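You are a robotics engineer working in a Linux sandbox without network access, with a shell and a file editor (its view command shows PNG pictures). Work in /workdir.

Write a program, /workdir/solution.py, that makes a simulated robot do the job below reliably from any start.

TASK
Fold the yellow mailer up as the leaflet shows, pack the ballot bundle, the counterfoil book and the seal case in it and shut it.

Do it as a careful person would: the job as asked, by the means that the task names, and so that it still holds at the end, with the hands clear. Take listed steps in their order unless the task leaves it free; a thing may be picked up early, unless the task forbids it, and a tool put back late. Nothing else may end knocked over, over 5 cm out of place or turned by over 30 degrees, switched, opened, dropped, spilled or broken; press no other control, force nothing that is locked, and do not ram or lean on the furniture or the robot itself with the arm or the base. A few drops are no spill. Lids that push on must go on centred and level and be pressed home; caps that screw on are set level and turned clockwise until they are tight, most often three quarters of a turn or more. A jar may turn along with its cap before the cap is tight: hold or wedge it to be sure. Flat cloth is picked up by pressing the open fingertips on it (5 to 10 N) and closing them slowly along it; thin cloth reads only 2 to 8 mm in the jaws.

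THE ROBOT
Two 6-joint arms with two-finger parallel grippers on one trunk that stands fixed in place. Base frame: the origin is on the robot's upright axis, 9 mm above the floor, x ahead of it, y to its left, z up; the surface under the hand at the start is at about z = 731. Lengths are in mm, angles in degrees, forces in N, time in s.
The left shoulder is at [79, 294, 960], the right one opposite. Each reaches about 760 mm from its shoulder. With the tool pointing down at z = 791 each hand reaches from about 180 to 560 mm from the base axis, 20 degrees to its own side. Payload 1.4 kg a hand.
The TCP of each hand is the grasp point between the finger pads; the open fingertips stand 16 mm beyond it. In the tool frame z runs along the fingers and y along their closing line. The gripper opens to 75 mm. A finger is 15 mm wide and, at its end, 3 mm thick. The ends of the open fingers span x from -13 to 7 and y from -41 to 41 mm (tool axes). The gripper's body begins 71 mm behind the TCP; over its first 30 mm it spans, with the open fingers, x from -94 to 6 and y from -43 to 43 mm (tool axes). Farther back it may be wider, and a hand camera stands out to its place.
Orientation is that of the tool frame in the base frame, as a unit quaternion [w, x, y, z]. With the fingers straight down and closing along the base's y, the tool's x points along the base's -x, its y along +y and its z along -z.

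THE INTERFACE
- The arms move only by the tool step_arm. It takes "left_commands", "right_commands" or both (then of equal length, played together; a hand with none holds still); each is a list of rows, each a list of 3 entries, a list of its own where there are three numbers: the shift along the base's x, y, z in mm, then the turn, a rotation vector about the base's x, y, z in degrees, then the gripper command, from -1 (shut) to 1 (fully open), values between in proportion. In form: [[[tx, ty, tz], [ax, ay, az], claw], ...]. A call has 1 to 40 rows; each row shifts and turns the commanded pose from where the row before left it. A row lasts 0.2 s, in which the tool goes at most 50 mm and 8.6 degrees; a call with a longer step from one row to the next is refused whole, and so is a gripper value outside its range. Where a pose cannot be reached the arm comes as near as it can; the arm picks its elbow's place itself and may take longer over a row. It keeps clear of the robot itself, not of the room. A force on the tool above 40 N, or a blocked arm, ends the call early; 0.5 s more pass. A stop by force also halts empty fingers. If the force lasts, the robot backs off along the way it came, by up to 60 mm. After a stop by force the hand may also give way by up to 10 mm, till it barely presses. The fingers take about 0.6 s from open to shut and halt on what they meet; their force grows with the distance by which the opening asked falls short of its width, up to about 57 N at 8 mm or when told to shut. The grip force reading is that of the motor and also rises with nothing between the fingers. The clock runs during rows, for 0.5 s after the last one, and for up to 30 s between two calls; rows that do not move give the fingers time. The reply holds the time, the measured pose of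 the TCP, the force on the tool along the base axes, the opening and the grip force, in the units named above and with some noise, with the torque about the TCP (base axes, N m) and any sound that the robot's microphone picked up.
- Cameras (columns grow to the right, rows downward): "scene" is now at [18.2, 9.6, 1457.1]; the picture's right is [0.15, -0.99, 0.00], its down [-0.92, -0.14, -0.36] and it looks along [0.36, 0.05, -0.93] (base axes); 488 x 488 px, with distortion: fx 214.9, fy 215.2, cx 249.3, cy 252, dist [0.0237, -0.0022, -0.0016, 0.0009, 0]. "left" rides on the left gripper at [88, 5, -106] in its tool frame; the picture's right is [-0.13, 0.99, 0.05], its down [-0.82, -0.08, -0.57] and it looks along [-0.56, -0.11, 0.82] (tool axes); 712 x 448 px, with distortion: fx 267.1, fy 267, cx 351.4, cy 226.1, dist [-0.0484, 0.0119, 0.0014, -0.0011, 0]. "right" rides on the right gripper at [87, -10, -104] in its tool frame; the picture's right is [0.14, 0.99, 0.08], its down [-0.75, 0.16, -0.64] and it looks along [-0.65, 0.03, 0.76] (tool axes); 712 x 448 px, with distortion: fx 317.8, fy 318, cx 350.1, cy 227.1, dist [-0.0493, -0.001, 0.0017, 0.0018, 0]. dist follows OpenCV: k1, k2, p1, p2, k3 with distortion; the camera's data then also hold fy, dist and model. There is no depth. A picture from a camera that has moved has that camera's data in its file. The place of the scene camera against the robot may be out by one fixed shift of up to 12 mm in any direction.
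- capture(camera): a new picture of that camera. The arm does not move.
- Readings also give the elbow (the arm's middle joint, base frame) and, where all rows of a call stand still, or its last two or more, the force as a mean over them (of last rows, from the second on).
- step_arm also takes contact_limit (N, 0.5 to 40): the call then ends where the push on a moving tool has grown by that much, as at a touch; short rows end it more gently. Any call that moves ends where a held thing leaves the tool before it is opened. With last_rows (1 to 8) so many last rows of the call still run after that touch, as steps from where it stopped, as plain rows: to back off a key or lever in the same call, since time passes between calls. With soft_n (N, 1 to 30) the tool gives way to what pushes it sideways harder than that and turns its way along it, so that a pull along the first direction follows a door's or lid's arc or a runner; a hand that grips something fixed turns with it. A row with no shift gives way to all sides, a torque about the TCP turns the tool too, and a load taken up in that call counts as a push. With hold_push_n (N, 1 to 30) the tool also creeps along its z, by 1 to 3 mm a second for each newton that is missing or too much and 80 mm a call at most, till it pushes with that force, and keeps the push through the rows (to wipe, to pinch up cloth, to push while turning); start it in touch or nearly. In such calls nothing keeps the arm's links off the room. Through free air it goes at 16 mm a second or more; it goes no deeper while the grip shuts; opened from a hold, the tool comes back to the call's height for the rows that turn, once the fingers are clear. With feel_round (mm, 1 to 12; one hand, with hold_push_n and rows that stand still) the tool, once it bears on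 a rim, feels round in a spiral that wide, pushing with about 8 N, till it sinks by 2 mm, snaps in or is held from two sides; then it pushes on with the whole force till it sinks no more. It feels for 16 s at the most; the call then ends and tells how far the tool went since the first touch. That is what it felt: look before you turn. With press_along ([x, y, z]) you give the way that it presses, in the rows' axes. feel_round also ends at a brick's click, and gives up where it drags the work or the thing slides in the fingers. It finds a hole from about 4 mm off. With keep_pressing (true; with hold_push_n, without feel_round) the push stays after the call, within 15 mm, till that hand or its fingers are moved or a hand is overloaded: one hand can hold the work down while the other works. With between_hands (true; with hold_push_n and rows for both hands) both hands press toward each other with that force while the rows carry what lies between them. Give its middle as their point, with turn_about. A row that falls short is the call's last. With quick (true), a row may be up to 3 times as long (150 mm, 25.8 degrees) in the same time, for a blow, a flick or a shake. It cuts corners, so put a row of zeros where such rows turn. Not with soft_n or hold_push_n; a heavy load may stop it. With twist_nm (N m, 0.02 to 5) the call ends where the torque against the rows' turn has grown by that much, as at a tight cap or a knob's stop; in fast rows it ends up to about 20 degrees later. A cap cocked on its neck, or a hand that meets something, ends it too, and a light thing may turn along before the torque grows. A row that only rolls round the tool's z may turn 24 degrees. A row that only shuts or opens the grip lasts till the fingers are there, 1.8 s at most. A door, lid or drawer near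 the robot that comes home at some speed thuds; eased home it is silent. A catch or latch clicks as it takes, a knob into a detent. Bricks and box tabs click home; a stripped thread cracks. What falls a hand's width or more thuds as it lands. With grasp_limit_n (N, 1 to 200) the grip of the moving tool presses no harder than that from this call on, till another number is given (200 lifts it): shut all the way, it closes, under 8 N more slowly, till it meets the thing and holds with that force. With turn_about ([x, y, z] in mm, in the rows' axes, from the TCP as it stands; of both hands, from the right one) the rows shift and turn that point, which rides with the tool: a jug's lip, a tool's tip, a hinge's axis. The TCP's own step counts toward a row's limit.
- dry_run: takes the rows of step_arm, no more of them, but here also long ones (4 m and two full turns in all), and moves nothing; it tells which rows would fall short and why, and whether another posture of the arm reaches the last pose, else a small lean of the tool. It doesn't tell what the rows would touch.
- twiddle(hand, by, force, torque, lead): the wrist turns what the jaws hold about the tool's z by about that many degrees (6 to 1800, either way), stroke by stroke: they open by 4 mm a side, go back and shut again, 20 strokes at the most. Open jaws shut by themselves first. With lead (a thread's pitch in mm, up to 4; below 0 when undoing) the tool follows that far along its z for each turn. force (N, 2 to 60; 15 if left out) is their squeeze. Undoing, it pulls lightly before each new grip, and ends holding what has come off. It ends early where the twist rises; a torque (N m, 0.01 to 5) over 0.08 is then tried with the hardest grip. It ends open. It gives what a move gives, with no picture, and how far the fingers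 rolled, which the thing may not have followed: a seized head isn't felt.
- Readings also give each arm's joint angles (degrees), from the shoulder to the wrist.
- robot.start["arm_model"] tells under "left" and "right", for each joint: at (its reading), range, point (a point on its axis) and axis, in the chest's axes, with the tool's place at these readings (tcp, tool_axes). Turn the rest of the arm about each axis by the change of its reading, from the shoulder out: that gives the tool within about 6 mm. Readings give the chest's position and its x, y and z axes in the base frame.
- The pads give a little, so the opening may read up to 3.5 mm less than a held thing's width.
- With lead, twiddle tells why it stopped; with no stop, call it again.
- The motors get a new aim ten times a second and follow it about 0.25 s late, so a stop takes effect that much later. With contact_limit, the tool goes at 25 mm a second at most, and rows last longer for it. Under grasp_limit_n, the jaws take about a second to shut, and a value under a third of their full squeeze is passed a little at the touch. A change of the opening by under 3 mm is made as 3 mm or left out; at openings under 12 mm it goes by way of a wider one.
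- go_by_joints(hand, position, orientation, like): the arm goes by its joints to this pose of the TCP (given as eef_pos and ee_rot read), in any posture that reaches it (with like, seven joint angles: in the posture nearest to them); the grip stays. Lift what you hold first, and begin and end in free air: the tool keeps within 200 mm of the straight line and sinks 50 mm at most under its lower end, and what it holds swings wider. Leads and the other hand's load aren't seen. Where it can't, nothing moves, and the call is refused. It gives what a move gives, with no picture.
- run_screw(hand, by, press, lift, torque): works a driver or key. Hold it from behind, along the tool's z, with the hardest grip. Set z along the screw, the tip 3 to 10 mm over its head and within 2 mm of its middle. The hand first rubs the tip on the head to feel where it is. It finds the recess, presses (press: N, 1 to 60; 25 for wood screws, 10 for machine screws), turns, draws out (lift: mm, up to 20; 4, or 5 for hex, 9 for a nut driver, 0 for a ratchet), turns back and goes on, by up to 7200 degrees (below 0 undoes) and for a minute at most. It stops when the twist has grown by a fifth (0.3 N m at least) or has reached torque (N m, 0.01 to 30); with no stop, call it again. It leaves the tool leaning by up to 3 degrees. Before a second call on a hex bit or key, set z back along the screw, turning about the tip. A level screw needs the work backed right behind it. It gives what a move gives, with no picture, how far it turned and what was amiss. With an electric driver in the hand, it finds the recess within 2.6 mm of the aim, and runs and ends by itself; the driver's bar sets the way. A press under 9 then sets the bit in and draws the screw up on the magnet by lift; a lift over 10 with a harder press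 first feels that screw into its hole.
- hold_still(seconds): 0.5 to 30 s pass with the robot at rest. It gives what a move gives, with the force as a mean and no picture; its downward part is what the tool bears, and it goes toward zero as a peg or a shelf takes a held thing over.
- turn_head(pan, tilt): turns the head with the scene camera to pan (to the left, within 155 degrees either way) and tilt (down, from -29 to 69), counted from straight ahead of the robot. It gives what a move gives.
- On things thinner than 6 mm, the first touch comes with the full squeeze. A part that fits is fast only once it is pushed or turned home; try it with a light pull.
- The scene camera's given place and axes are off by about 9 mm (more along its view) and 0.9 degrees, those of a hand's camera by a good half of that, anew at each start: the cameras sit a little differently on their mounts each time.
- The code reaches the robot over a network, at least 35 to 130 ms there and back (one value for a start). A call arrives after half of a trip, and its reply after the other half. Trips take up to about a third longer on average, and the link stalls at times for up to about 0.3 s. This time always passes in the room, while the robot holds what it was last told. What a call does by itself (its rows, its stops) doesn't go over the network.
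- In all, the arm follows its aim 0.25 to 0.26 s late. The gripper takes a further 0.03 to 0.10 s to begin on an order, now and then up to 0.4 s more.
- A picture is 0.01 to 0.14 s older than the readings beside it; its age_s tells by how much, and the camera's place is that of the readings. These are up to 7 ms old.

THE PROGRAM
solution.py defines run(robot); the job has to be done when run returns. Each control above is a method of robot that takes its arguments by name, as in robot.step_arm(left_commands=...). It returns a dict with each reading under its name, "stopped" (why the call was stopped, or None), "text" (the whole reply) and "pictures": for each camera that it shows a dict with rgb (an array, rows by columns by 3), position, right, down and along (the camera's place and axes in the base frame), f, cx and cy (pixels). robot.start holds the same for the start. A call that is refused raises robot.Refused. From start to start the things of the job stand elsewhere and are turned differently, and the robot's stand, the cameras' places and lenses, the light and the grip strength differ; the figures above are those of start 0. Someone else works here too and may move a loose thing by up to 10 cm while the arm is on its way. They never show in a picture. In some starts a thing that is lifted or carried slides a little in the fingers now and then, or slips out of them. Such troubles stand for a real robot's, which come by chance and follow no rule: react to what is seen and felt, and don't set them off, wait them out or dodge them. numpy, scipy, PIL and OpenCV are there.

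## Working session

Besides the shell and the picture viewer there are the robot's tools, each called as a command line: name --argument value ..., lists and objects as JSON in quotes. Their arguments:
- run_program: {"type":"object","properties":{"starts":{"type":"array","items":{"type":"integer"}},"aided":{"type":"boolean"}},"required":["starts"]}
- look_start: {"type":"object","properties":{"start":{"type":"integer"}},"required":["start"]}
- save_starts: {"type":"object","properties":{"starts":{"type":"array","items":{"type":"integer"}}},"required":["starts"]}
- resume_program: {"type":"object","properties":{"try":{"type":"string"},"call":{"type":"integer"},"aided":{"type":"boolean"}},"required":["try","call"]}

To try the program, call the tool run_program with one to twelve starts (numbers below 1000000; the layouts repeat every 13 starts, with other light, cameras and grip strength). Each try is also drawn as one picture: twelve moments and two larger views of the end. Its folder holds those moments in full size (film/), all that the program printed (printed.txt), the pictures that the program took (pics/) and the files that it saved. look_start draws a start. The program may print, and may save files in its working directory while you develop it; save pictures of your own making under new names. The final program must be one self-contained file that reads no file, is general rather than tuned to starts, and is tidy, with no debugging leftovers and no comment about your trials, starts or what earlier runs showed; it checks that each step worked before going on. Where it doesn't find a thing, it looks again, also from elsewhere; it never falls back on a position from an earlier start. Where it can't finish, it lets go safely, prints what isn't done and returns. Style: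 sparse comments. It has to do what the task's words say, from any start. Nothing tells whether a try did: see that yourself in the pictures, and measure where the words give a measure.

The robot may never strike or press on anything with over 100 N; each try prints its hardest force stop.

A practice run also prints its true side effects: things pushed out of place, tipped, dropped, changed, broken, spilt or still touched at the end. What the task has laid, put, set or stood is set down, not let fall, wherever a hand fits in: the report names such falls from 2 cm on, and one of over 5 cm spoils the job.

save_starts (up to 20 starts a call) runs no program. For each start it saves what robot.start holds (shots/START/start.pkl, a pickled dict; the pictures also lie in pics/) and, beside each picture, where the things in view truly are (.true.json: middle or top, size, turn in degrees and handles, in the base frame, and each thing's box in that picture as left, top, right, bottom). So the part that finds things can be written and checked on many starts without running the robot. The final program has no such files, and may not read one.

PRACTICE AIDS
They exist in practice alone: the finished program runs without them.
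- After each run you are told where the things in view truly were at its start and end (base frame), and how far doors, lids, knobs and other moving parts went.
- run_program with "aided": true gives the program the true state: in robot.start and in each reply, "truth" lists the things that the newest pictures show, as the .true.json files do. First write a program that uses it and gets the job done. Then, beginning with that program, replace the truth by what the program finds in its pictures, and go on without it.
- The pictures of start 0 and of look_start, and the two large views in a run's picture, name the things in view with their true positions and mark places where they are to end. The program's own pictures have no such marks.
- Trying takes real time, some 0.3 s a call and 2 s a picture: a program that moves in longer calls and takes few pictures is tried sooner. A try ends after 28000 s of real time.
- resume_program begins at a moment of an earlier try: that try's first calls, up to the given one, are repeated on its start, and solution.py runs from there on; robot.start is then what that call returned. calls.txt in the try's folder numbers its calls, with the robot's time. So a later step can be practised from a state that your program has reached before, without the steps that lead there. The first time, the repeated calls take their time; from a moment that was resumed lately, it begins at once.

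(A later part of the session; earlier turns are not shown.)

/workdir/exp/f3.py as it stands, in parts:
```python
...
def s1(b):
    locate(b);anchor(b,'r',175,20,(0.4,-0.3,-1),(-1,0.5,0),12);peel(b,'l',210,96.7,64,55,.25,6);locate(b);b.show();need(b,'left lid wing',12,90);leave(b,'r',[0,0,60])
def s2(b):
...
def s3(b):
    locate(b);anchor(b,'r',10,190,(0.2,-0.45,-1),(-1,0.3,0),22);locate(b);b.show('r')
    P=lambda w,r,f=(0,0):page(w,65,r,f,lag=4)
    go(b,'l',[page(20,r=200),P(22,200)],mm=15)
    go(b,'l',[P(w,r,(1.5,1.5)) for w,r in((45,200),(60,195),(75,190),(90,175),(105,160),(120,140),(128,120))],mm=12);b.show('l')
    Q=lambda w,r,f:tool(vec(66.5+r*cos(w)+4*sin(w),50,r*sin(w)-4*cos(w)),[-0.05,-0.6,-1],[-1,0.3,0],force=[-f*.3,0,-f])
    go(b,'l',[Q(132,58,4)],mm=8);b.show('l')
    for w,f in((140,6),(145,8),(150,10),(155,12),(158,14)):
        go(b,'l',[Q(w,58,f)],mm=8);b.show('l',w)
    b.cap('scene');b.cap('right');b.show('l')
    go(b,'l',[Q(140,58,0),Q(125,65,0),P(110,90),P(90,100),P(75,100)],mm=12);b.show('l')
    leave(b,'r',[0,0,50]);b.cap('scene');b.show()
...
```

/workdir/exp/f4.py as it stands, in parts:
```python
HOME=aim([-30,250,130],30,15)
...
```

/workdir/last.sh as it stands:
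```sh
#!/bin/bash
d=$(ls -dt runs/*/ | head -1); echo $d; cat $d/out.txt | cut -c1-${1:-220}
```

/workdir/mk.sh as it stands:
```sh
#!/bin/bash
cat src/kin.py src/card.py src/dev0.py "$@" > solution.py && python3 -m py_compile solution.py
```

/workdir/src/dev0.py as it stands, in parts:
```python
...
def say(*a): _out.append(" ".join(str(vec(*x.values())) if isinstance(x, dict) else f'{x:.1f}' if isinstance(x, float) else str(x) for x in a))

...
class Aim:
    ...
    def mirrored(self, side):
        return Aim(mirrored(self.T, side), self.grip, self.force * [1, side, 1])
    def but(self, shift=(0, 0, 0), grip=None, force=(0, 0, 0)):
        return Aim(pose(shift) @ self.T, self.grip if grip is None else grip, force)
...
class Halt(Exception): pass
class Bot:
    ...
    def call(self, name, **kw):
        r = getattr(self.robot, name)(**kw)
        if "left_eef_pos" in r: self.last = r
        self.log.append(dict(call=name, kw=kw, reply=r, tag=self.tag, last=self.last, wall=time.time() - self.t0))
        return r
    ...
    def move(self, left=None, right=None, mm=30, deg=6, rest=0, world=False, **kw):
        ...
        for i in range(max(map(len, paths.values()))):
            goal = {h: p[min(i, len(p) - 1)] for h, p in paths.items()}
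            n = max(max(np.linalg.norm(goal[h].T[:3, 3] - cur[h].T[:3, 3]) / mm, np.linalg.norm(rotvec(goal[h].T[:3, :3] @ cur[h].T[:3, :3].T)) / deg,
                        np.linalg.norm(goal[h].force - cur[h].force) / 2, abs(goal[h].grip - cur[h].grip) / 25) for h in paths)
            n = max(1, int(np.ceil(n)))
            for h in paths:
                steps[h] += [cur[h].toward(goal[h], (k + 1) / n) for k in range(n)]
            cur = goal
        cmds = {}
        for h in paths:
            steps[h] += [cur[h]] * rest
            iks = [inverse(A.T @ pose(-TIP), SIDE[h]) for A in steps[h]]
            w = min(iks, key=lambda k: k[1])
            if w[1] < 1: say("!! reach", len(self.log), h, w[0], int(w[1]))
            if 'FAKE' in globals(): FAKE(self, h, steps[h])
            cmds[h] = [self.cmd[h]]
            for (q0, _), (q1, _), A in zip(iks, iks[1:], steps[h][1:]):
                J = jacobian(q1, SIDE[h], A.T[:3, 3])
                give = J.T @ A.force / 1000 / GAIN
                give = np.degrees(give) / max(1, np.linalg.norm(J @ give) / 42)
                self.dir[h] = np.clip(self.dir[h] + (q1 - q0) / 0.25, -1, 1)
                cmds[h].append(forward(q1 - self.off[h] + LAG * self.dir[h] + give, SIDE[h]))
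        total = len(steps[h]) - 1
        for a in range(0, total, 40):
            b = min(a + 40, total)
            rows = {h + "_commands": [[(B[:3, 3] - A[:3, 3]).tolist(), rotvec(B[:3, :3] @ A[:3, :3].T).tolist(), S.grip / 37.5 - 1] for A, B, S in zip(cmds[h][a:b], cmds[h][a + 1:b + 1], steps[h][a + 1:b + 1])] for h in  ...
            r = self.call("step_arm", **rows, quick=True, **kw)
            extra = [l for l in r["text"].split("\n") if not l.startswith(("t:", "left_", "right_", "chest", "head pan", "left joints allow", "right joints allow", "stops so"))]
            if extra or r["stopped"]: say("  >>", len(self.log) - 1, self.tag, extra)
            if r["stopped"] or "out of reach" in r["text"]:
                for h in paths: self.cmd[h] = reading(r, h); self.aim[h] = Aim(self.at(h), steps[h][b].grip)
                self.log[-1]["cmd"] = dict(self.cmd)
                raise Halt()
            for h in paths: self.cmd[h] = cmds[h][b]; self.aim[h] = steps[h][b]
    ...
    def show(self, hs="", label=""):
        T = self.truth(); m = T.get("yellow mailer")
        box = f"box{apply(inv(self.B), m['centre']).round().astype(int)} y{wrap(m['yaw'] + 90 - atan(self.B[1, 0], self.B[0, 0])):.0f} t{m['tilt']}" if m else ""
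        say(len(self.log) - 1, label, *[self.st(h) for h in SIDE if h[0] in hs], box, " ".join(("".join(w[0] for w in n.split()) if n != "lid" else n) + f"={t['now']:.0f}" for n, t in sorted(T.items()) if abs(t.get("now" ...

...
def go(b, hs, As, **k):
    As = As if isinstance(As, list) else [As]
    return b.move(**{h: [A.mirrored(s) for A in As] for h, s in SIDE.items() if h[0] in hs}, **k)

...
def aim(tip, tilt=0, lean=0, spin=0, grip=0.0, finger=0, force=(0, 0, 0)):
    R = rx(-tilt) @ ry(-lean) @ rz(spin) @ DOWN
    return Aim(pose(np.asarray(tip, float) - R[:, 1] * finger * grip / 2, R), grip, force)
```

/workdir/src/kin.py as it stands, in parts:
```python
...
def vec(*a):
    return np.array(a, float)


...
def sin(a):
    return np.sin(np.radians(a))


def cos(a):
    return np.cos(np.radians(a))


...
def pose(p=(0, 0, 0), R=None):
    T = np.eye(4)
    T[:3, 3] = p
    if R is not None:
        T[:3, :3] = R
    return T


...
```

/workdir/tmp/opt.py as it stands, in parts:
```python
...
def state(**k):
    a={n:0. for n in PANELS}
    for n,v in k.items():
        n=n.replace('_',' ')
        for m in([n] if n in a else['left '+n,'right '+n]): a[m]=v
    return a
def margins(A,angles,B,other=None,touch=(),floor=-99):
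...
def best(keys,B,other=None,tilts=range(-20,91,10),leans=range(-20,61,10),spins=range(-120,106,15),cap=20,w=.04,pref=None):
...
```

resume_program --try "037_start0" --call 56 --aided true

```text
start 0: the program ran to its end; ended at 157 s after 17 calls; force stops 0; side effects: returns is still touched; picture: runs/038_start0/film.png
truly, at the start (base frame, mm): yellow mailer middle [376.0, -17.0, 733.0], turned -98.0 degrees; ballot bundle middle [529.0, 334.0, 739.0], turned 98.0 degrees; yellow mailer inside top [380.0, -18.0, 734.0], turned -98.0 degrees; counterfoil book middle [549.0, -268.0, 739.0], turned 46.0 degrees; seal case middle [283.0, 393.0, 739.0], turned 85.0 degrees; yellow mailer left inner wall middle [406.0, 205.0, 733.0], turned to 0.0 degrees (shut 90.0, open 0.0); yellow mailer left wall top middle [401.0, 166.0, 733.0], turned to 0.0 degrees (shut 90.0, open 0.0); yellow mailer left front ear middle [294.0, 130.0, 733.0], turned to -0.0 degrees (shut 90.0, open 0.0); yellow mailer left outer wall middle [396.0, 126.0, 733.0], turned to 0.0 degrees (shut 90.0, open 0.0); yellow mailer left back ear middle [495.0, 103.0, 733.0], turned to 0.0 degrees (shut 90.0, open 0.0); yellow mailer front wall middle [275.0, -4.0, 733.0], turned to 0.0 degrees (shut 90.0, open 0.0); yellow mailer right inner wall middle [347.0, -240.0, 733.0], turned to 0.0 degrees (shut 90.0, open 0.0); yellow mailer right wall top middle [352.0, -201.0, 733.0], turned to 0.0 degrees (shut 90.0, open 0.0); yellow mailer back wall middle [479.0, -31.0, 733.0], turned to 0.0 degrees (shut 90.0, open 0.0); yellow mailer left lid wing middle [596.0, 79.0, 733.0], turned to 0.0 degrees (shut 90.0, open 0.0); yellow mailer right outer wall middle [357.0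, -161.0, 733.0], turned to -0.0 degrees (shut 90.0, open 0.0)
truly, at the end (base frame, mm): yellow mailer middle [442.0, 2.0, 733.0], turned -112.0 degrees; ballot bundle middle [529.0, 334.0, 739.0], turned 98.0 degrees; yellow mailer inside top [446.0, 0.0, 734.0], turned -112.0 degrees; counterfoil book middle [549.0, -268.0, 739.0], turned 46.0 degrees; seal case middle [283.0, 393.0, 739.0], turned 85.0 degrees; yellow mailer right outer wall middle [388.0, -133.0, 733.0], turned to 0.0 degrees (shut 90.0, open 0.0); yellow mailer back wall middle [512.0, -27.0, 768.0], turned to 76.0 degrees (shut 90.0, open 0.0); yellow mailer right back ear middle [465.0, -153.0, 766.0], turned to -8.4 degrees (shut 90.0, open 0.0); yellow mailer right wall top middle [373.0, -170.0, 733.0], turned to 0.3 degrees (shut 90.0, open 0.0); yellow mailer right front ear middle [301.0, -87.0, 750.0], turned to 0.2 degrees (shut 90.0, open 0.0); yellow mailer front wall middle [351.0, 38.0, 750.0], turned to 28.4 degrees (shut 90.0, open 0.0); yellow mailer right lid wing middle [487.0, -151.0, 868.0], turned to 1.3 degrees (shut 90.0, open 0.0); yellow mailer right inner wall middle [359.0, -206.0, 733.0], turned to 0.3 degrees (shut 90.0, open 0.0); yellow mailer lid middle [534.0, -35.0, 867.0], turned to 0.5 degrees (shut 90.0, open 0.0); yellow mailer left front ear middle [402.0, 163.0, 750.0], turned to 0.0 degrees (shut 90.0, open 0.0); yellow mailer left outer wall middle [496.0, 136.0, 733.0], turned to -0.0 degrees (shut 90.0, open 0.0)
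truly, parts that move: yellow mailer left inner wall turns from 90 (shut) to 0 (open) degrees: 0 at the start, 0 to 0 on the way, -0 at the end; yellow mailer left wall top turns from 90 (shut) to 0 (open) degrees: 0 at the start, 0 to 0.2 on the way, 0.2 at the end; yellow mailer left front ear turns from 90 (shut) to 0 (open) degrees: -0 at the start, -0 to -0 on the way, 0 at the end; yellow mailer left outer wall turns from 90 (shut) to 0 (open) degrees: 0 at the start, 0 to 0 on the way, -0 at the end; yellow mailer left back ear turns from 90 (shut) to 0 (open) degrees: 0 at the start, -8.4 to 0 on the way, -8.4 at the end; yellow mailer front wall turns from 90 (shut) to 0 (open) degrees: 0 at the start, 0 to 56 on the way, 28.4 at the end; yellow mailer right inner wall turns from 90 (shut) to 0 (open) degrees: 0 at the start, 0 to 0.3 on the way, 0.3 at the end; yellow mailer right wall top turns from 90 (shut) to 0 (open) degrees: 0 at the start, -0.3 to 0.3 on the way, 0.3 at the end
```

```bash
cd /workdir && ./last.sh
```

```text
runs/038_start0/
-- 5
60  l[-117.2   80.6   14.3] e[ 0.  -0.5 -1.4] F[0 1 0] box[0 0 0] y0 t0 bw=77 fw=20 lid=1 rbe=-8 rlw=1
61  l[-86.9  82.3  51.6] e[8.8 0.7 5.1] F[-2  0 -1] box[2 1 0] y-1 t0 bw=77 fw=52 lid=1 rbe=-8 rlw=1
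62 70 l[-69.2  87.4  62.8] e[5.5 5.2 2.7] F[-1 -1 -3] box[12  4  0] y-6 t0 bw=77 fw=56 rbe=-8 rlw=1
63 95 l[-53.2  94.3  58.8] e[-4.2 11.3 -7.1] F[-4  2  1] box[24  4  0] y-11 t0 bw=77 fw=54 rbe=-8 rlw=1
64 120 l[-41.2  98.3  46.7] e[-15.4  14.4 -15.1] F[-3  2  2] box[33  2  0] y-15 t0 bw=76 fw=48 rbe=-8 rlw=1
65 140 l[-43.3 108.2  17.2] e[-33.9  24.6 -31.5] F[-5  3  2] box[43  0  0] y-20 t0 bw=76 fw=22 rbe=-8 rlw=1
66 150 l[-45.5 109.    7.1] e[-42.6  25.5 -33.1] F[-7  1  7] box[43  0  0] y-20 t0 bw=76 fw=16 rbe=-8 rlw=1
67 158 l[-44.9 109.2   6.7] e[-45.8  25.7 -26.3] F[-13   3  20] box[43  0  0] y-20 t0 bw=76 fw=16 rbe=-8 rlw=1
68  l[-45.  109.2   6.7] e[-45.9  25.7 -26.3] F[-14   4  22] box[43  0  0] y-20 t0 bw=76 fw=16 rbe=-8 rlw=1
70  box[43  0  0] y-20 t0 bw=76 fw=28 rbe=-8 rlw=1
FAILED front wall 28.4
73 HALT l[-30.9 249.4 128.1] e[-0.9 -0.6 -1.9] F[-2 -1 -1] r[ 32.3 -58.7   1.4] e[ 7.3 -3.7  0.4] F[ 0  0 14] box[43  0  0] y-20 t0 bw=76 fw=28 rbe=-8 rlw=1
wall 45
```

```bash
cd /workdir && cat > exp/f5.py <<'E'
def s5(b):
    H=lambda z,f=0:aim([25,55,z],20,4,-85,force=[0,0,-f])
    go(b,'r',[H(115).but([-30,100,0]),H(105).but([-20,0,0]),H(10)]);go(b,'r',H(1,10),mm=5);b.show('r')
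    for k in range(2):
        r=b.call('step_arm',right_commands=[[[0,0,0],[0,0,0],-1]]*12,hold_push_n=26,press_along=[0,0,-1],keep_pressing=True)
        say([l for l in r['text'].split('\n') if not l.startswith(('left_','right_','chest','head'))]);b.show('r')
    go(b,'l',HOME.but([0,0,30]));b.show('r');go(b,'l',HOME,rest=10);b.show('r')
    r=b.call('step_arm',right_commands=[[[0,0,0],[0,0,0],-1]]*3);b.show('r')
    for k in range(3): r=b.call('step_arm',right_commands=[[[0,0,5],[0,0,0],-1]]*3);b.show('r',r['stopped'])
    raise Halt()
E
./mk.sh exp/f3.py exp/f4.py exp/f5.py
```

```text
(no output)
```

resume_program --try "037_start0" --call 56 --aided true

```text
start 0: the program ran to its end; ended at 143 s after 13 calls; force stops 0; side effects: returns is still touched; picture: runs/039_start0/film.png
truly, at the start (base frame, mm): yellow mailer middle [376.0, -17.0, 733.0], turned -98.0 degrees; ballot bundle middle [529.0, 334.0, 739.0], turned 98.0 degrees; yellow mailer inside top [380.0, -18.0, 734.0], turned -98.0 degrees; counterfoil book middle [549.0, -268.0, 739.0], turned 46.0 degrees; seal case middle [283.0, 393.0, 739.0], turned 85.0 degrees; yellow mailer left inner wall middle [406.0, 205.0, 733.0], turned to 0.0 degrees (shut 90.0, open 0.0); yellow mailer left wall top middle [401.0, 166.0, 733.0], turned to 0.0 degrees (shut 90.0, open 0.0); yellow mailer left front ear middle [294.0, 130.0, 733.0], turned to -0.0 degrees (shut 90.0, open 0.0); yellow mailer left outer wall middle [396.0, 126.0, 733.0], turned to 0.0 degrees (shut 90.0, open 0.0); yellow mailer left back ear middle [495.0, 103.0, 733.0], turned to 0.0 degrees (shut 90.0, open 0.0); yellow mailer front wall middle [275.0, -4.0, 733.0], turned to 0.0 degrees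 (shut 90.0, open 0.0); yellow mailer right inner wall middle [347.0, -240.0, 733.0], turned to 0.0 degrees (shut 90.0, open 0.0); yellow mailer right wall top middle [352.0, -201.0, 733.0], turned to 0.0 degrees (shut 90.0, open 0.0); yellow mailer back wall middle [479.0, -31.0, 733.0], turned to 0.0 degrees (shut 90.0, open 0.0); yellow mailer left lid wing middle [596.0, 79.0, 733.0], turned to 0.0 degrees (shut 90.0, open 0.0); yellow mailer right outer wall middle [357.0, -161.0, 733.0], turned to -0.0 degrees (shut 90.0, open 0.0)
truly, at the end (base frame, mm): yellow mailer middle [399.0, 4.0, 733.0], turned -92.0 degrees; ballot bundle middle [529.0, 334.0, 739.0], turned 98.0 degrees; yellow mailer inside top [403.0, 4.0, 734.0], turned -92.0 degrees; counterfoil book middle [549.0, -268.0, 739.0], turned 46.0 degrees; seal case middle [283.0, 393.0, 739.0], turned 85.0 degrees; yellow mailer right outer wall middle [394.0, -141.0, 733.0], turned to 0.0 degrees (shut 90.0, open 0.0); yellow mailer back wall middle [473.0, 2.0, 769.0], turned to 77.3 degrees (shut 90.0, open 0.0); yellow mailer right back ear middle [473.0, -133.0, 766.0], turned to -8.4 degrees (shut 90.0, open 0.0); yellow mailer right wall top middle [393.0, -180.0, 733.0], turned to 0.3 degrees (shut 90.0, open 0.0); yellow mailer front wall middle [298.0, 7.0, 746.0], turned to 21.3 degrees (shut 90.0, open 0.0); yellow mailer right front ear middle [295.0, -128.0, 746.0], turned to 0.2 degrees (shut 90.0, open 0.0); yellow mailer right lid wing middle [491.0, -123.0, 868.0], turned to 1.3 degrees (shut 90.0, open 0.0); yellow mailer left inner wall middle [405.0, 228.0, 733.0], turned to -0.0 degrees (shut 90.0, open 0.0); yellow mailer lid middle [495.0, 1.0, 868.0], turned to 0.6 degrees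 (shut 90.0, open 0.0); yellow mailer right inner wall middle [392.0, -220.0, 733.0], turned to 0.3 degrees (shut 90.0, open 0.0); yellow mailer left wall top middle [404.0, 189.0, 733.0], turned to 0.2 degrees (shut 90.0, open 0.0)
truly, parts that move: yellow mailer left inner wall turns from 90 (shut) to 0 (open) degrees: 0 at the start, 0 to 0 on the way, -0 at the end; yellow mailer left wall top turns from 90 (shut) to 0 (open) degrees: 0 at the start, 0 to 0.2 on the way, 0.2 at the end; yellow mailer left front ear turns from 90 (shut) to 0 (open) degrees: -0 at the start, -0 to -0 on the way, 0 at the end; yellow mailer left outer wall turns from 90 (shut) to 0 (open) degrees: 0 at the start, 0 to 0 on the way, 0 at the end; yellow mailer left back ear turns from 90 (shut) to 0 (open) degrees: 0 at the start, 0 to 0 on the way, 0 at the end; yellow mailer front wall turns from 90 (shut) to 0 (open) degrees: 0 at the start, 0 to 21.3 on the way, 21.3 at the end; yellow mailer right inner wall turns from 90 (shut) to 0 (open) degrees: 0 at the start, 0 to 0.3 on the way, 0.3 at the end; yellow mailer right wall top turns from 90 (shut) to 0 (open) degrees: 0 at the start, 0 to 0.3 on the way, 0.3 at the end
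```

```bash
cd /workdir && ./last.sh 600
```

```text
runs/039_start0/
-- 5
58  r[ 19.7 -58.8   1.2] e[-5.3 -3.8  0.2] F[-2 -2 15] box[0 0 0] y0 t0 bw=77 fw=21 lid=1 rbe=-8 rlw=1
['t: 131.7', "right joints allow a turn about the tool's z of: [170.0, -60.0]"]
59  r[ 19.5 -58.8  -0.7] e[-5.5 -3.8 -1.7] F[-5 -4 26] box[0 0 0] y0 t0 bw=77 fw=21 lid=1 rbe=-8 rlw=1
['t: 134.7', "right joints allow a turn about the tool's z of: [170.0, -60.0]"]
60  r[ 19.5 -58.7  -0.8] e[-5.5 -3.7 -1.8] F[-6 -3 26] box[0 0 0] y0 t0 bw=77 fw=21 lid=1 rbe=-8 rlw=1
61  r[ 19.5 -58.7  -0.8] e[-5.5 -3.7 -1.8] F[-5 -4 26] box[0 0 0] y0 t0 bw=77 fw=21 llw=23 lid=1 rbe=-8 rlw=1
62  r[ 19.5 -58.7  -0.8] e[-5.5 -3.7 -1.8] F[-5 -3 26] box[0 0 0] y0 t0 bw=77 fw=21 lid=1 rbe=-8 rlw=1
63  r[ 19.5 -58.7  -0.8] e[-5.5 -3.7 -1.8] F[-5 -4 26] box[0 0 0] y0 t0 bw=77 fw=21 lid=1 rbe=-8 rlw=1
64 None r[ 19.5 -58.4   0.7] e[-5.5 -3.4 -0.3] F[-1 -1 19] box[0 0 0] y0 t0 bw=77 fw=21 lid=1 rbe=-8 rlw=1
65 None r[ 19.9 -58.5   1.7] e[-5.1 -3.5  0.7] F[ 1  1 12] box[0 0 0] y0 t0 bw=77 fw=21 lid=1 rbe=-8 rlw=1
66 None r[ 19.2 -59.4   2.9] e[-5.8 -4.4  1.9] F[4 2 5] box[0 0 0] y0 t0 bw=77 fw=21 lid=1 rbe=-8 rlw=1
69 HALT l[-30.1 248.9 129.9] e[-0.1 -1.1 -0.1] F[0 0 2] r[ 19.2 -59.4   2.9] e[-5.8 -4.4  1.9] F[4 2 5] box[0 0 0] y0 t0 bw=77 fw=21 lid=1 rbe=-8 rlw=1
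wall 23
```

```bash
cd /workdir && cat > exp/f5.py <<'E'
def s5(b):
    H=lambda z,f=0:aim([25,55,z],20,4,-85,force=[0,0,-f])
    go(b,'r',[H(115).but([-30,100,0]),H(105).but([-20,0,0]),H(10)]);go(b,'r',H(1,10),mm=5);b.show('r',b.cmd['right'][:3,3]-b.last['right_eef_pos'])
    for k in range(4):
        r=b.call('step_arm',right_commands=[[[0,0,-4],[0,0,0],-1]]*3);b.show('r',r['stopped'])
    r=b.robot.dry_run(right_commands=[[[0,0,1],[0,0,0],-1]]);say({k:v for k,v in r.items() if k!='truth'}.items())
    raise Halt()
E
./mk.sh exp/f3.py exp/f4.py exp/f5.py
```

```text
(no output)
```

resume_program --try "037_start0" --call 56 --aided true

```text
start 0: the program ran to its end; ended at 134 s after 10 calls; force stops 0; side effects: returns is still touched; picture: runs/040_start0/film.png
truly, at the start (base frame, mm): yellow mailer middle [376.0, -17.0, 733.0], turned -98.0 degrees; ballot bundle middle [529.0, 334.0, 739.0], turned 98.0 degrees; yellow mailer inside top [380.0, -18.0, 734.0], turned -98.0 degrees; counterfoil book middle [549.0, -268.0, 739.0], turned 46.0 degrees; seal case middle [283.0, 393.0, 739.0], turned 85.0 degrees; yellow mailer left inner wall middle [406.0, 205.0, 733.0], turned to 0.0 degrees (shut 90.0, open 0.0); yellow mailer left wall top middle [401.0, 166.0, 733.0], turned to 0.0 degrees (shut 90.0, open 0.0); yellow mailer left front ear middle [294.0, 130.0, 733.0], turned to -0.0 degrees (shut 90.0, open 0.0); yellow mailer left outer wall middle [396.0, 126.0, 733.0], turned to 0.0 degrees (shut 90.0, open 0.0); yellow mailer left back ear middle [495.0, 103.0, 733.0], turned to 0.0 degrees (shut 90.0, open 0.0); yellow mailer front wall middle [275.0, -4.0, 733.0], turned to 0.0 degrees (shut 90.0, open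 0.0); yellow mailer right inner wall middle [347.0, -240.0, 733.0], turned to 0.0 degrees (shut 90.0, open 0.0); yellow mailer right wall top middle [352.0, -201.0, 733.0], turned to 0.0 degrees (shut 90.0, open 0.0); yellow mailer back wall middle [479.0, -31.0, 733.0], turned to 0.0 degrees (shut 90.0, open 0.0); yellow mailer left lid wing middle [596.0, 79.0, 733.0], turned to 0.0 degrees (shut 90.0, open 0.0); yellow mailer right outer wall middle [357.0, -161.0, 733.0], turned to -0.0 degrees (shut 90.0, open 0.0)
truly, at the end (base frame, mm): yellow mailer middle [399.0, 4.0, 733.0], turned -92.0 degrees; ballot bundle middle [529.0, 334.0, 739.0], turned 98.0 degrees; yellow mailer inside top [403.0, 4.0, 734.0], turned -92.0 degrees; counterfoil book middle [549.0, -268.0, 739.0], turned 46.0 degrees; seal case middle [283.0, 393.0, 739.0], turned 85.0 degrees; yellow mailer right outer wall middle [394.0, -141.0, 733.0], turned to 0.0 degrees (shut 90.0, open 0.0); yellow mailer back wall middle [473.0, 2.0, 769.0], turned to 77.1 degrees (shut 90.0, open 0.0); yellow mailer right back ear middle [473.0, -133.0, 766.0], turned to -8.4 degrees (shut 90.0, open 0.0); yellow mailer right wall top middle [393.0, -180.0, 733.0], turned to 0.3 degrees (shut 90.0, open 0.0); yellow mailer front wall middle [298.0, 7.0, 746.0], turned to 21.3 degrees (shut 90.0, open 0.0); yellow mailer right front ear middle [295.0, -128.0, 746.0], turned to 0.2 degrees (shut 90.0, open 0.0); yellow mailer right lid wing middle [491.0, -123.0, 868.0], turned to 1.3 degrees (shut 90.0, open 0.0); yellow mailer lid middle [495.0, 1.0, 867.0], turned to 0.6 degrees (shut 90.0, open 0.0); yellow mailer right inner wall middle [392.0, -220.0, 733.0], turned to 0.3 degrees (shut 90.0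, open 0.0); yellow mailer left inner wall middle [405.0, 228.0, 733.0], turned to -0.0 degrees (shut 90.0, open 0.0); yellow mailer left wall top middle [404.0, 189.0, 733.0], turned to 0.2 degrees (shut 90.0, open 0.0)
truly, parts that move: yellow mailer left inner wall turns from 90 (shut) to 0 (open) degrees: 0 at the start, 0 to 0 on the way, -0 at the end; yellow mailer left wall top turns from 90 (shut) to 0 (open) degrees: 0 at the start, 0 to 0.2 on the way, 0.2 at the end; yellow mailer left front ear turns from 90 (shut) to 0 (open) degrees: -0 at the start, -0 to -0 on the way, 0 at the end; yellow mailer left outer wall turns from 90 (shut) to 0 (open) degrees: 0 at the start, 0 to 0 on the way, 0 at the end; yellow mailer left back ear turns from 90 (shut) to 0 (open) degrees: 0 at the start, 0 to 0 on the way, 0 at the end; yellow mailer front wall turns from 90 (shut) to 0 (open) degrees: 0 at the start, 0 to 21.3 on the way, 21.3 at the end; yellow mailer right inner wall turns from 90 (shut) to 0 (open) degrees: 0 at the start, 0 to 0.3 on the way, 0.3 at the end; yellow mailer right wall top turns from 90 (shut) to 0 (open) degrees: 0 at the start, 0 to 0.3 on the way, 0.3 at the end
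```

```bash
cd /workdir && ./last.sh 900
```

```text
runs/040_start0/
-- 5
58 [-23.1 -18.6 -33.8] r[ 19.7 -58.8   1.2] e[-5.3 -3.8  0.2] F[-2 -2 15] box[0 0 0] y0 t0 bw=77 fw=21 lid=1 rbe=-8 rlw=1
59 None r[ 19.6 -58.8   0.2] e[-5.4 -3.8 -0.8] F[-4 -3 20] box[0 0 0] y0 t0 bw=77 fw=21 lid=1 rbe=-8 rlw=1
60 None r[ 19.8 -58.8  -0.9] e[-5.2 -3.8 -1.9] F[-5 -4 27] box[0 0 0] y0 t0 bw=77 fw=21 lid=1 rbe=-8 rlw=1
61 None r[ 18.  -60.1  -5.4] e[-7.  -5.1 -6.4] F[-7 -5 32] box[0 0 0] y0 t0 bw=77 fw=21 lid=1 rbe=-8 rlw=1
62 None r[ 17.7 -59.7  -6.5] e[-7.3 -4.7 -7.5] F[-7 -5 37] box[0 0 0] y0 t0 bw=77 fw=21 lid=1 rbe=-8 rlw=1
dict_items([('stopped', None), ('text', 'every row is in reach'), ('every row is in reach', ''), ('pictures', {})])
65 HALT l[-52.7 242.1 131.5] e[ 1.5 -0.9  1.5] F[ 0 -1 -1] r[ 17.7 -59.7  -6.5] e[-7.3 -4.7 -7.5] F[-7 -5 37] box[0 0 0] y0 t0 bw=77 fw=21 lid=1 rbe=-8 rlw=1
wall 11
```

```bash
cd /workdir && python3 - <<'E'
s=open('src/dev0.py').read()
s=s.replace("        cmds = {}\n","        cmds, load = {}, {}\n").replace("            cmds[h] = [self.cmd[h]]\n","            cmds[h], load[h] = [self.cmd[h]], [np.linalg.norm(self.cmd[h][:3, 3] - self.last[h + '_eef_pos'])]\n")
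s=s.replace("np.linalg.norm(J @ give) / 42)\n","np.linalg.norm(J @ give) / 80)\n                load[h].append(np.linalg.norm(J @ np.radians(give)))\n")
s=s.replace("""        for a in range(0, total, 40):
            b = min(a + 40, total)
""","""        b = 0
        while b < total:
            a, b = b, b + 1
            while b < min(a + 40, total) and all(load[h][b + 1] < max(42, load[h][a] + 20) for h in paths): b += 1
""")
open('src/dev0.py','w').write(s)
E
sed -i 's/,f=20)/,f=12)/; s/(-1,0.5,0),12)/(-1,0.5,0),9)/; s/(-1,0.3,0),22)/(-1,0.3,0),14)/' exp/f3.py
cat > tmp/o1.py <<'E'
exec(open('tmp/opt.py').read())
B=pose([400,0,735])
O=aim([12,15,1],14,21,0).mirrored(-1)
K=[]
for w,r,lag in((21,67,13),(50,60,9),(80,56,2),(105,56,2),(125,56,2)):
    K.append(dict(n=w,p=vec(-66.5,25,0)+r*vec(-cos(w),0,sin(w))-lag*vec(sin(w),0,cos(w)),a=state(back=84,front=w,left_wing=23),touch=('front',),grip=30,finger=1))
best(K,B,O,spins=range(30,106,10),leans=range(10,61,10),pref=lambda G:abs(G[:,2]-90)*.1)
E
python3 tmp/o1.py
```

```text
21 [-134.   25.   12.] [30 10 40] {'trunk': 20, 'hands': 8, 'finger/front': 0, 'finger/left front ear': 18}
50 [-112.   25.   40.] [30 40 60] {'ik': 4, 'finger/front': 15, 'finger/left front ear': 17}
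80 [-78.  25.  55.] [ 0 60 60] {'ik': 19, 'trunk': 11, 'hands': 15, 'finger/front': 19}
105 [-54.  25.  55.] [10 40 60] {'hands': 11}
125 [-36.  25.  47.] [20 50 50] {'hands': 9}
```

```bash
cd /workdir && cat > tmp/o1.py <<'E'
exec(open('tmp/opt.py').read())
B=pose([405,0,735])
for p,g in(([15,15,1],(35,22,0)),([18,15,1],(30,20,10)),([18,15,1],(35,15,30))):
  print(p,g,[{k:round(v) for k,v in margins(aim(p,*g),state(back=84,front=w),B).items() if v<20} for w in (90,125,150)])
  O=aim(p,*g).mirrored(-1)
  K=[]
  for w,r,lag in((21,67,13),(50,60,9),(80,56,2),(105,56,2),(125,56,2)):
    K.append(dict(n=w,p=vec(-66.5,35,0)+r*vec(-cos(w),0,sin(w))-lag*vec(sin(w),0,cos(w)),a=state(back=84,front=w,left_wing=23),touch=('front',),grip=30,finger=-1))
  best(K,B,O,spins=range(-110,-70,10),tilts=range(0,46,5),leans=range(15,61,5),pref=lambda G:abs(G[:,2]+90)*.1)
E
python3 tmp/o1.py
```

```text
[15, 15, 1] (35, 22, 0) [{'cam/front': 15, 'finger/back': 4, 'plate/back': -1, 'finger/lid': 2, 'plate/lid': -1, 'finger/left back ear': 11, 'plate/left back ear': -1, 'finger/left wing': 4, 'plate/left wing': 0}, {'finger/front': 8, 'plate/front': 0, 'finger/back': 4, 'plate/back': -1, 'finger/lid': 2, 'plate/lid': -1, 'plate/left front ear': 8, 'finger/left back ear': 11, 'plate/left back ear': -1, 'finger/left wing': 4, 'plate/left wing': 0}, {'finger/front': 2, 'plate/front': 1, 'finger/back': 4, 'plate/back': -1, 'finger/lid': 2, 'plate/lid': -1, 'plate/left front ear': 10, 'finger/left back ear': 11, 'plate/left back ear': -1, 'finger/left wing': 4, 'plate/left wing': 0}]
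21 [-134.   35.   12.] [ 30  30 -90] {'finger/front': 19}
50 [-112.   35.   40.] [ 30  35 -90] {}
80 [-78.  35.  55.] [ 30  35 -90] {}
105 [-54.  35.  55.] [ 30  35 -90] {}
125 [-36.  35.  47.] [ 30  35 -90] {}
[18, 15, 1] (30, 20, 10) [{'finger/back': 2, 'plate/back': 0, 'finger/lid': 2, 'plate/lid': -1, 'finger/left back ear': 7, 'plate/left back ear': -1, 'finger/left wing': 7, 'plate/left wing': 1}, {'finger/front': 12, 'plate/front': 2, 'finger/back': 2, 'plate/back': 0, 'finger/lid': 2, 'plate/lid': -1, 'plate/left front ear': 9, 'finger/left back ear': 7, 'plate/left back ear': -1, 'finger/left wing': 7, 'plate/left wing': 1}, {'finger/front': 2, 'plate/front': 6, 'finger/back': 2, 'plate/back': 0, 'finger/lid': 2, 'plate/lid': -1, 'plate/left front ear': 15, 'finger/left back ear': 7, 'plate/left back ear': -1, 'finger/left wing': 7, 'plate/left wing': 1}]
21 [-134.   35.   12.] [ 35  30 -90] {'finger/front': 19}
50 [-112.   35.   40.] [ 40  35 -90] {}
80 [-78.  35.  55.] [ 40  35 -90] {}
105 [-54.  35.  55.] [ 40  30 -90] {}
125 [-36.  35.  47.] [ 40  30 -90] {}
[18, 15, 1] (35, 15, 30) [{'table': 18, 'finger/back': 2, 'plate/back': -1, 'finger/lid': 19, 'plate/lid': -1, 'motor/lid': 18, 'finger/left back ear': 2, 'plate/left back ear': -1, 'plate/left wing': 4, 'motor/left wing': 18}, {'table': 18, 'finger/front': 18, 'plate/front': 0, 'finger/back': 2, 'plate/back': -1, 'finger/lid': 19, 'plate/lid': -1, 'motor/lid': 18, 'plate/left front ear': 9, 'finger/left back ear': 2, 'plate/left back ear': -1, 'plate/left wing': 4, 'motor/left wing': 18}, {'table': 18, 'finger/front': 5, 'plate/front': -1, 'finger/back': 2, 'plate/back': -1, 'finger/lid': 19, 'plate/lid': -1, 'motor/lid': 18, 'plate/left front ear': 4, 'finger/left back ear': 2, 'plate/left back ear': -1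, 'plate/left wing': 4, 'motor/left wing': 18}]
21 [-134.   35.   12.] [ 35  30 -90] {'finger/front': 19}
50 [-112.   35.   40.] [ 40  35 -90] {}
80 [-78.  35.  55.] [ 40  35 -90] {}
105 [-54.  35.  55.] [ 40  35 -90] {}
125 [-36.  35.  47.] [ 45  30 -90] {'hands': 19}
```

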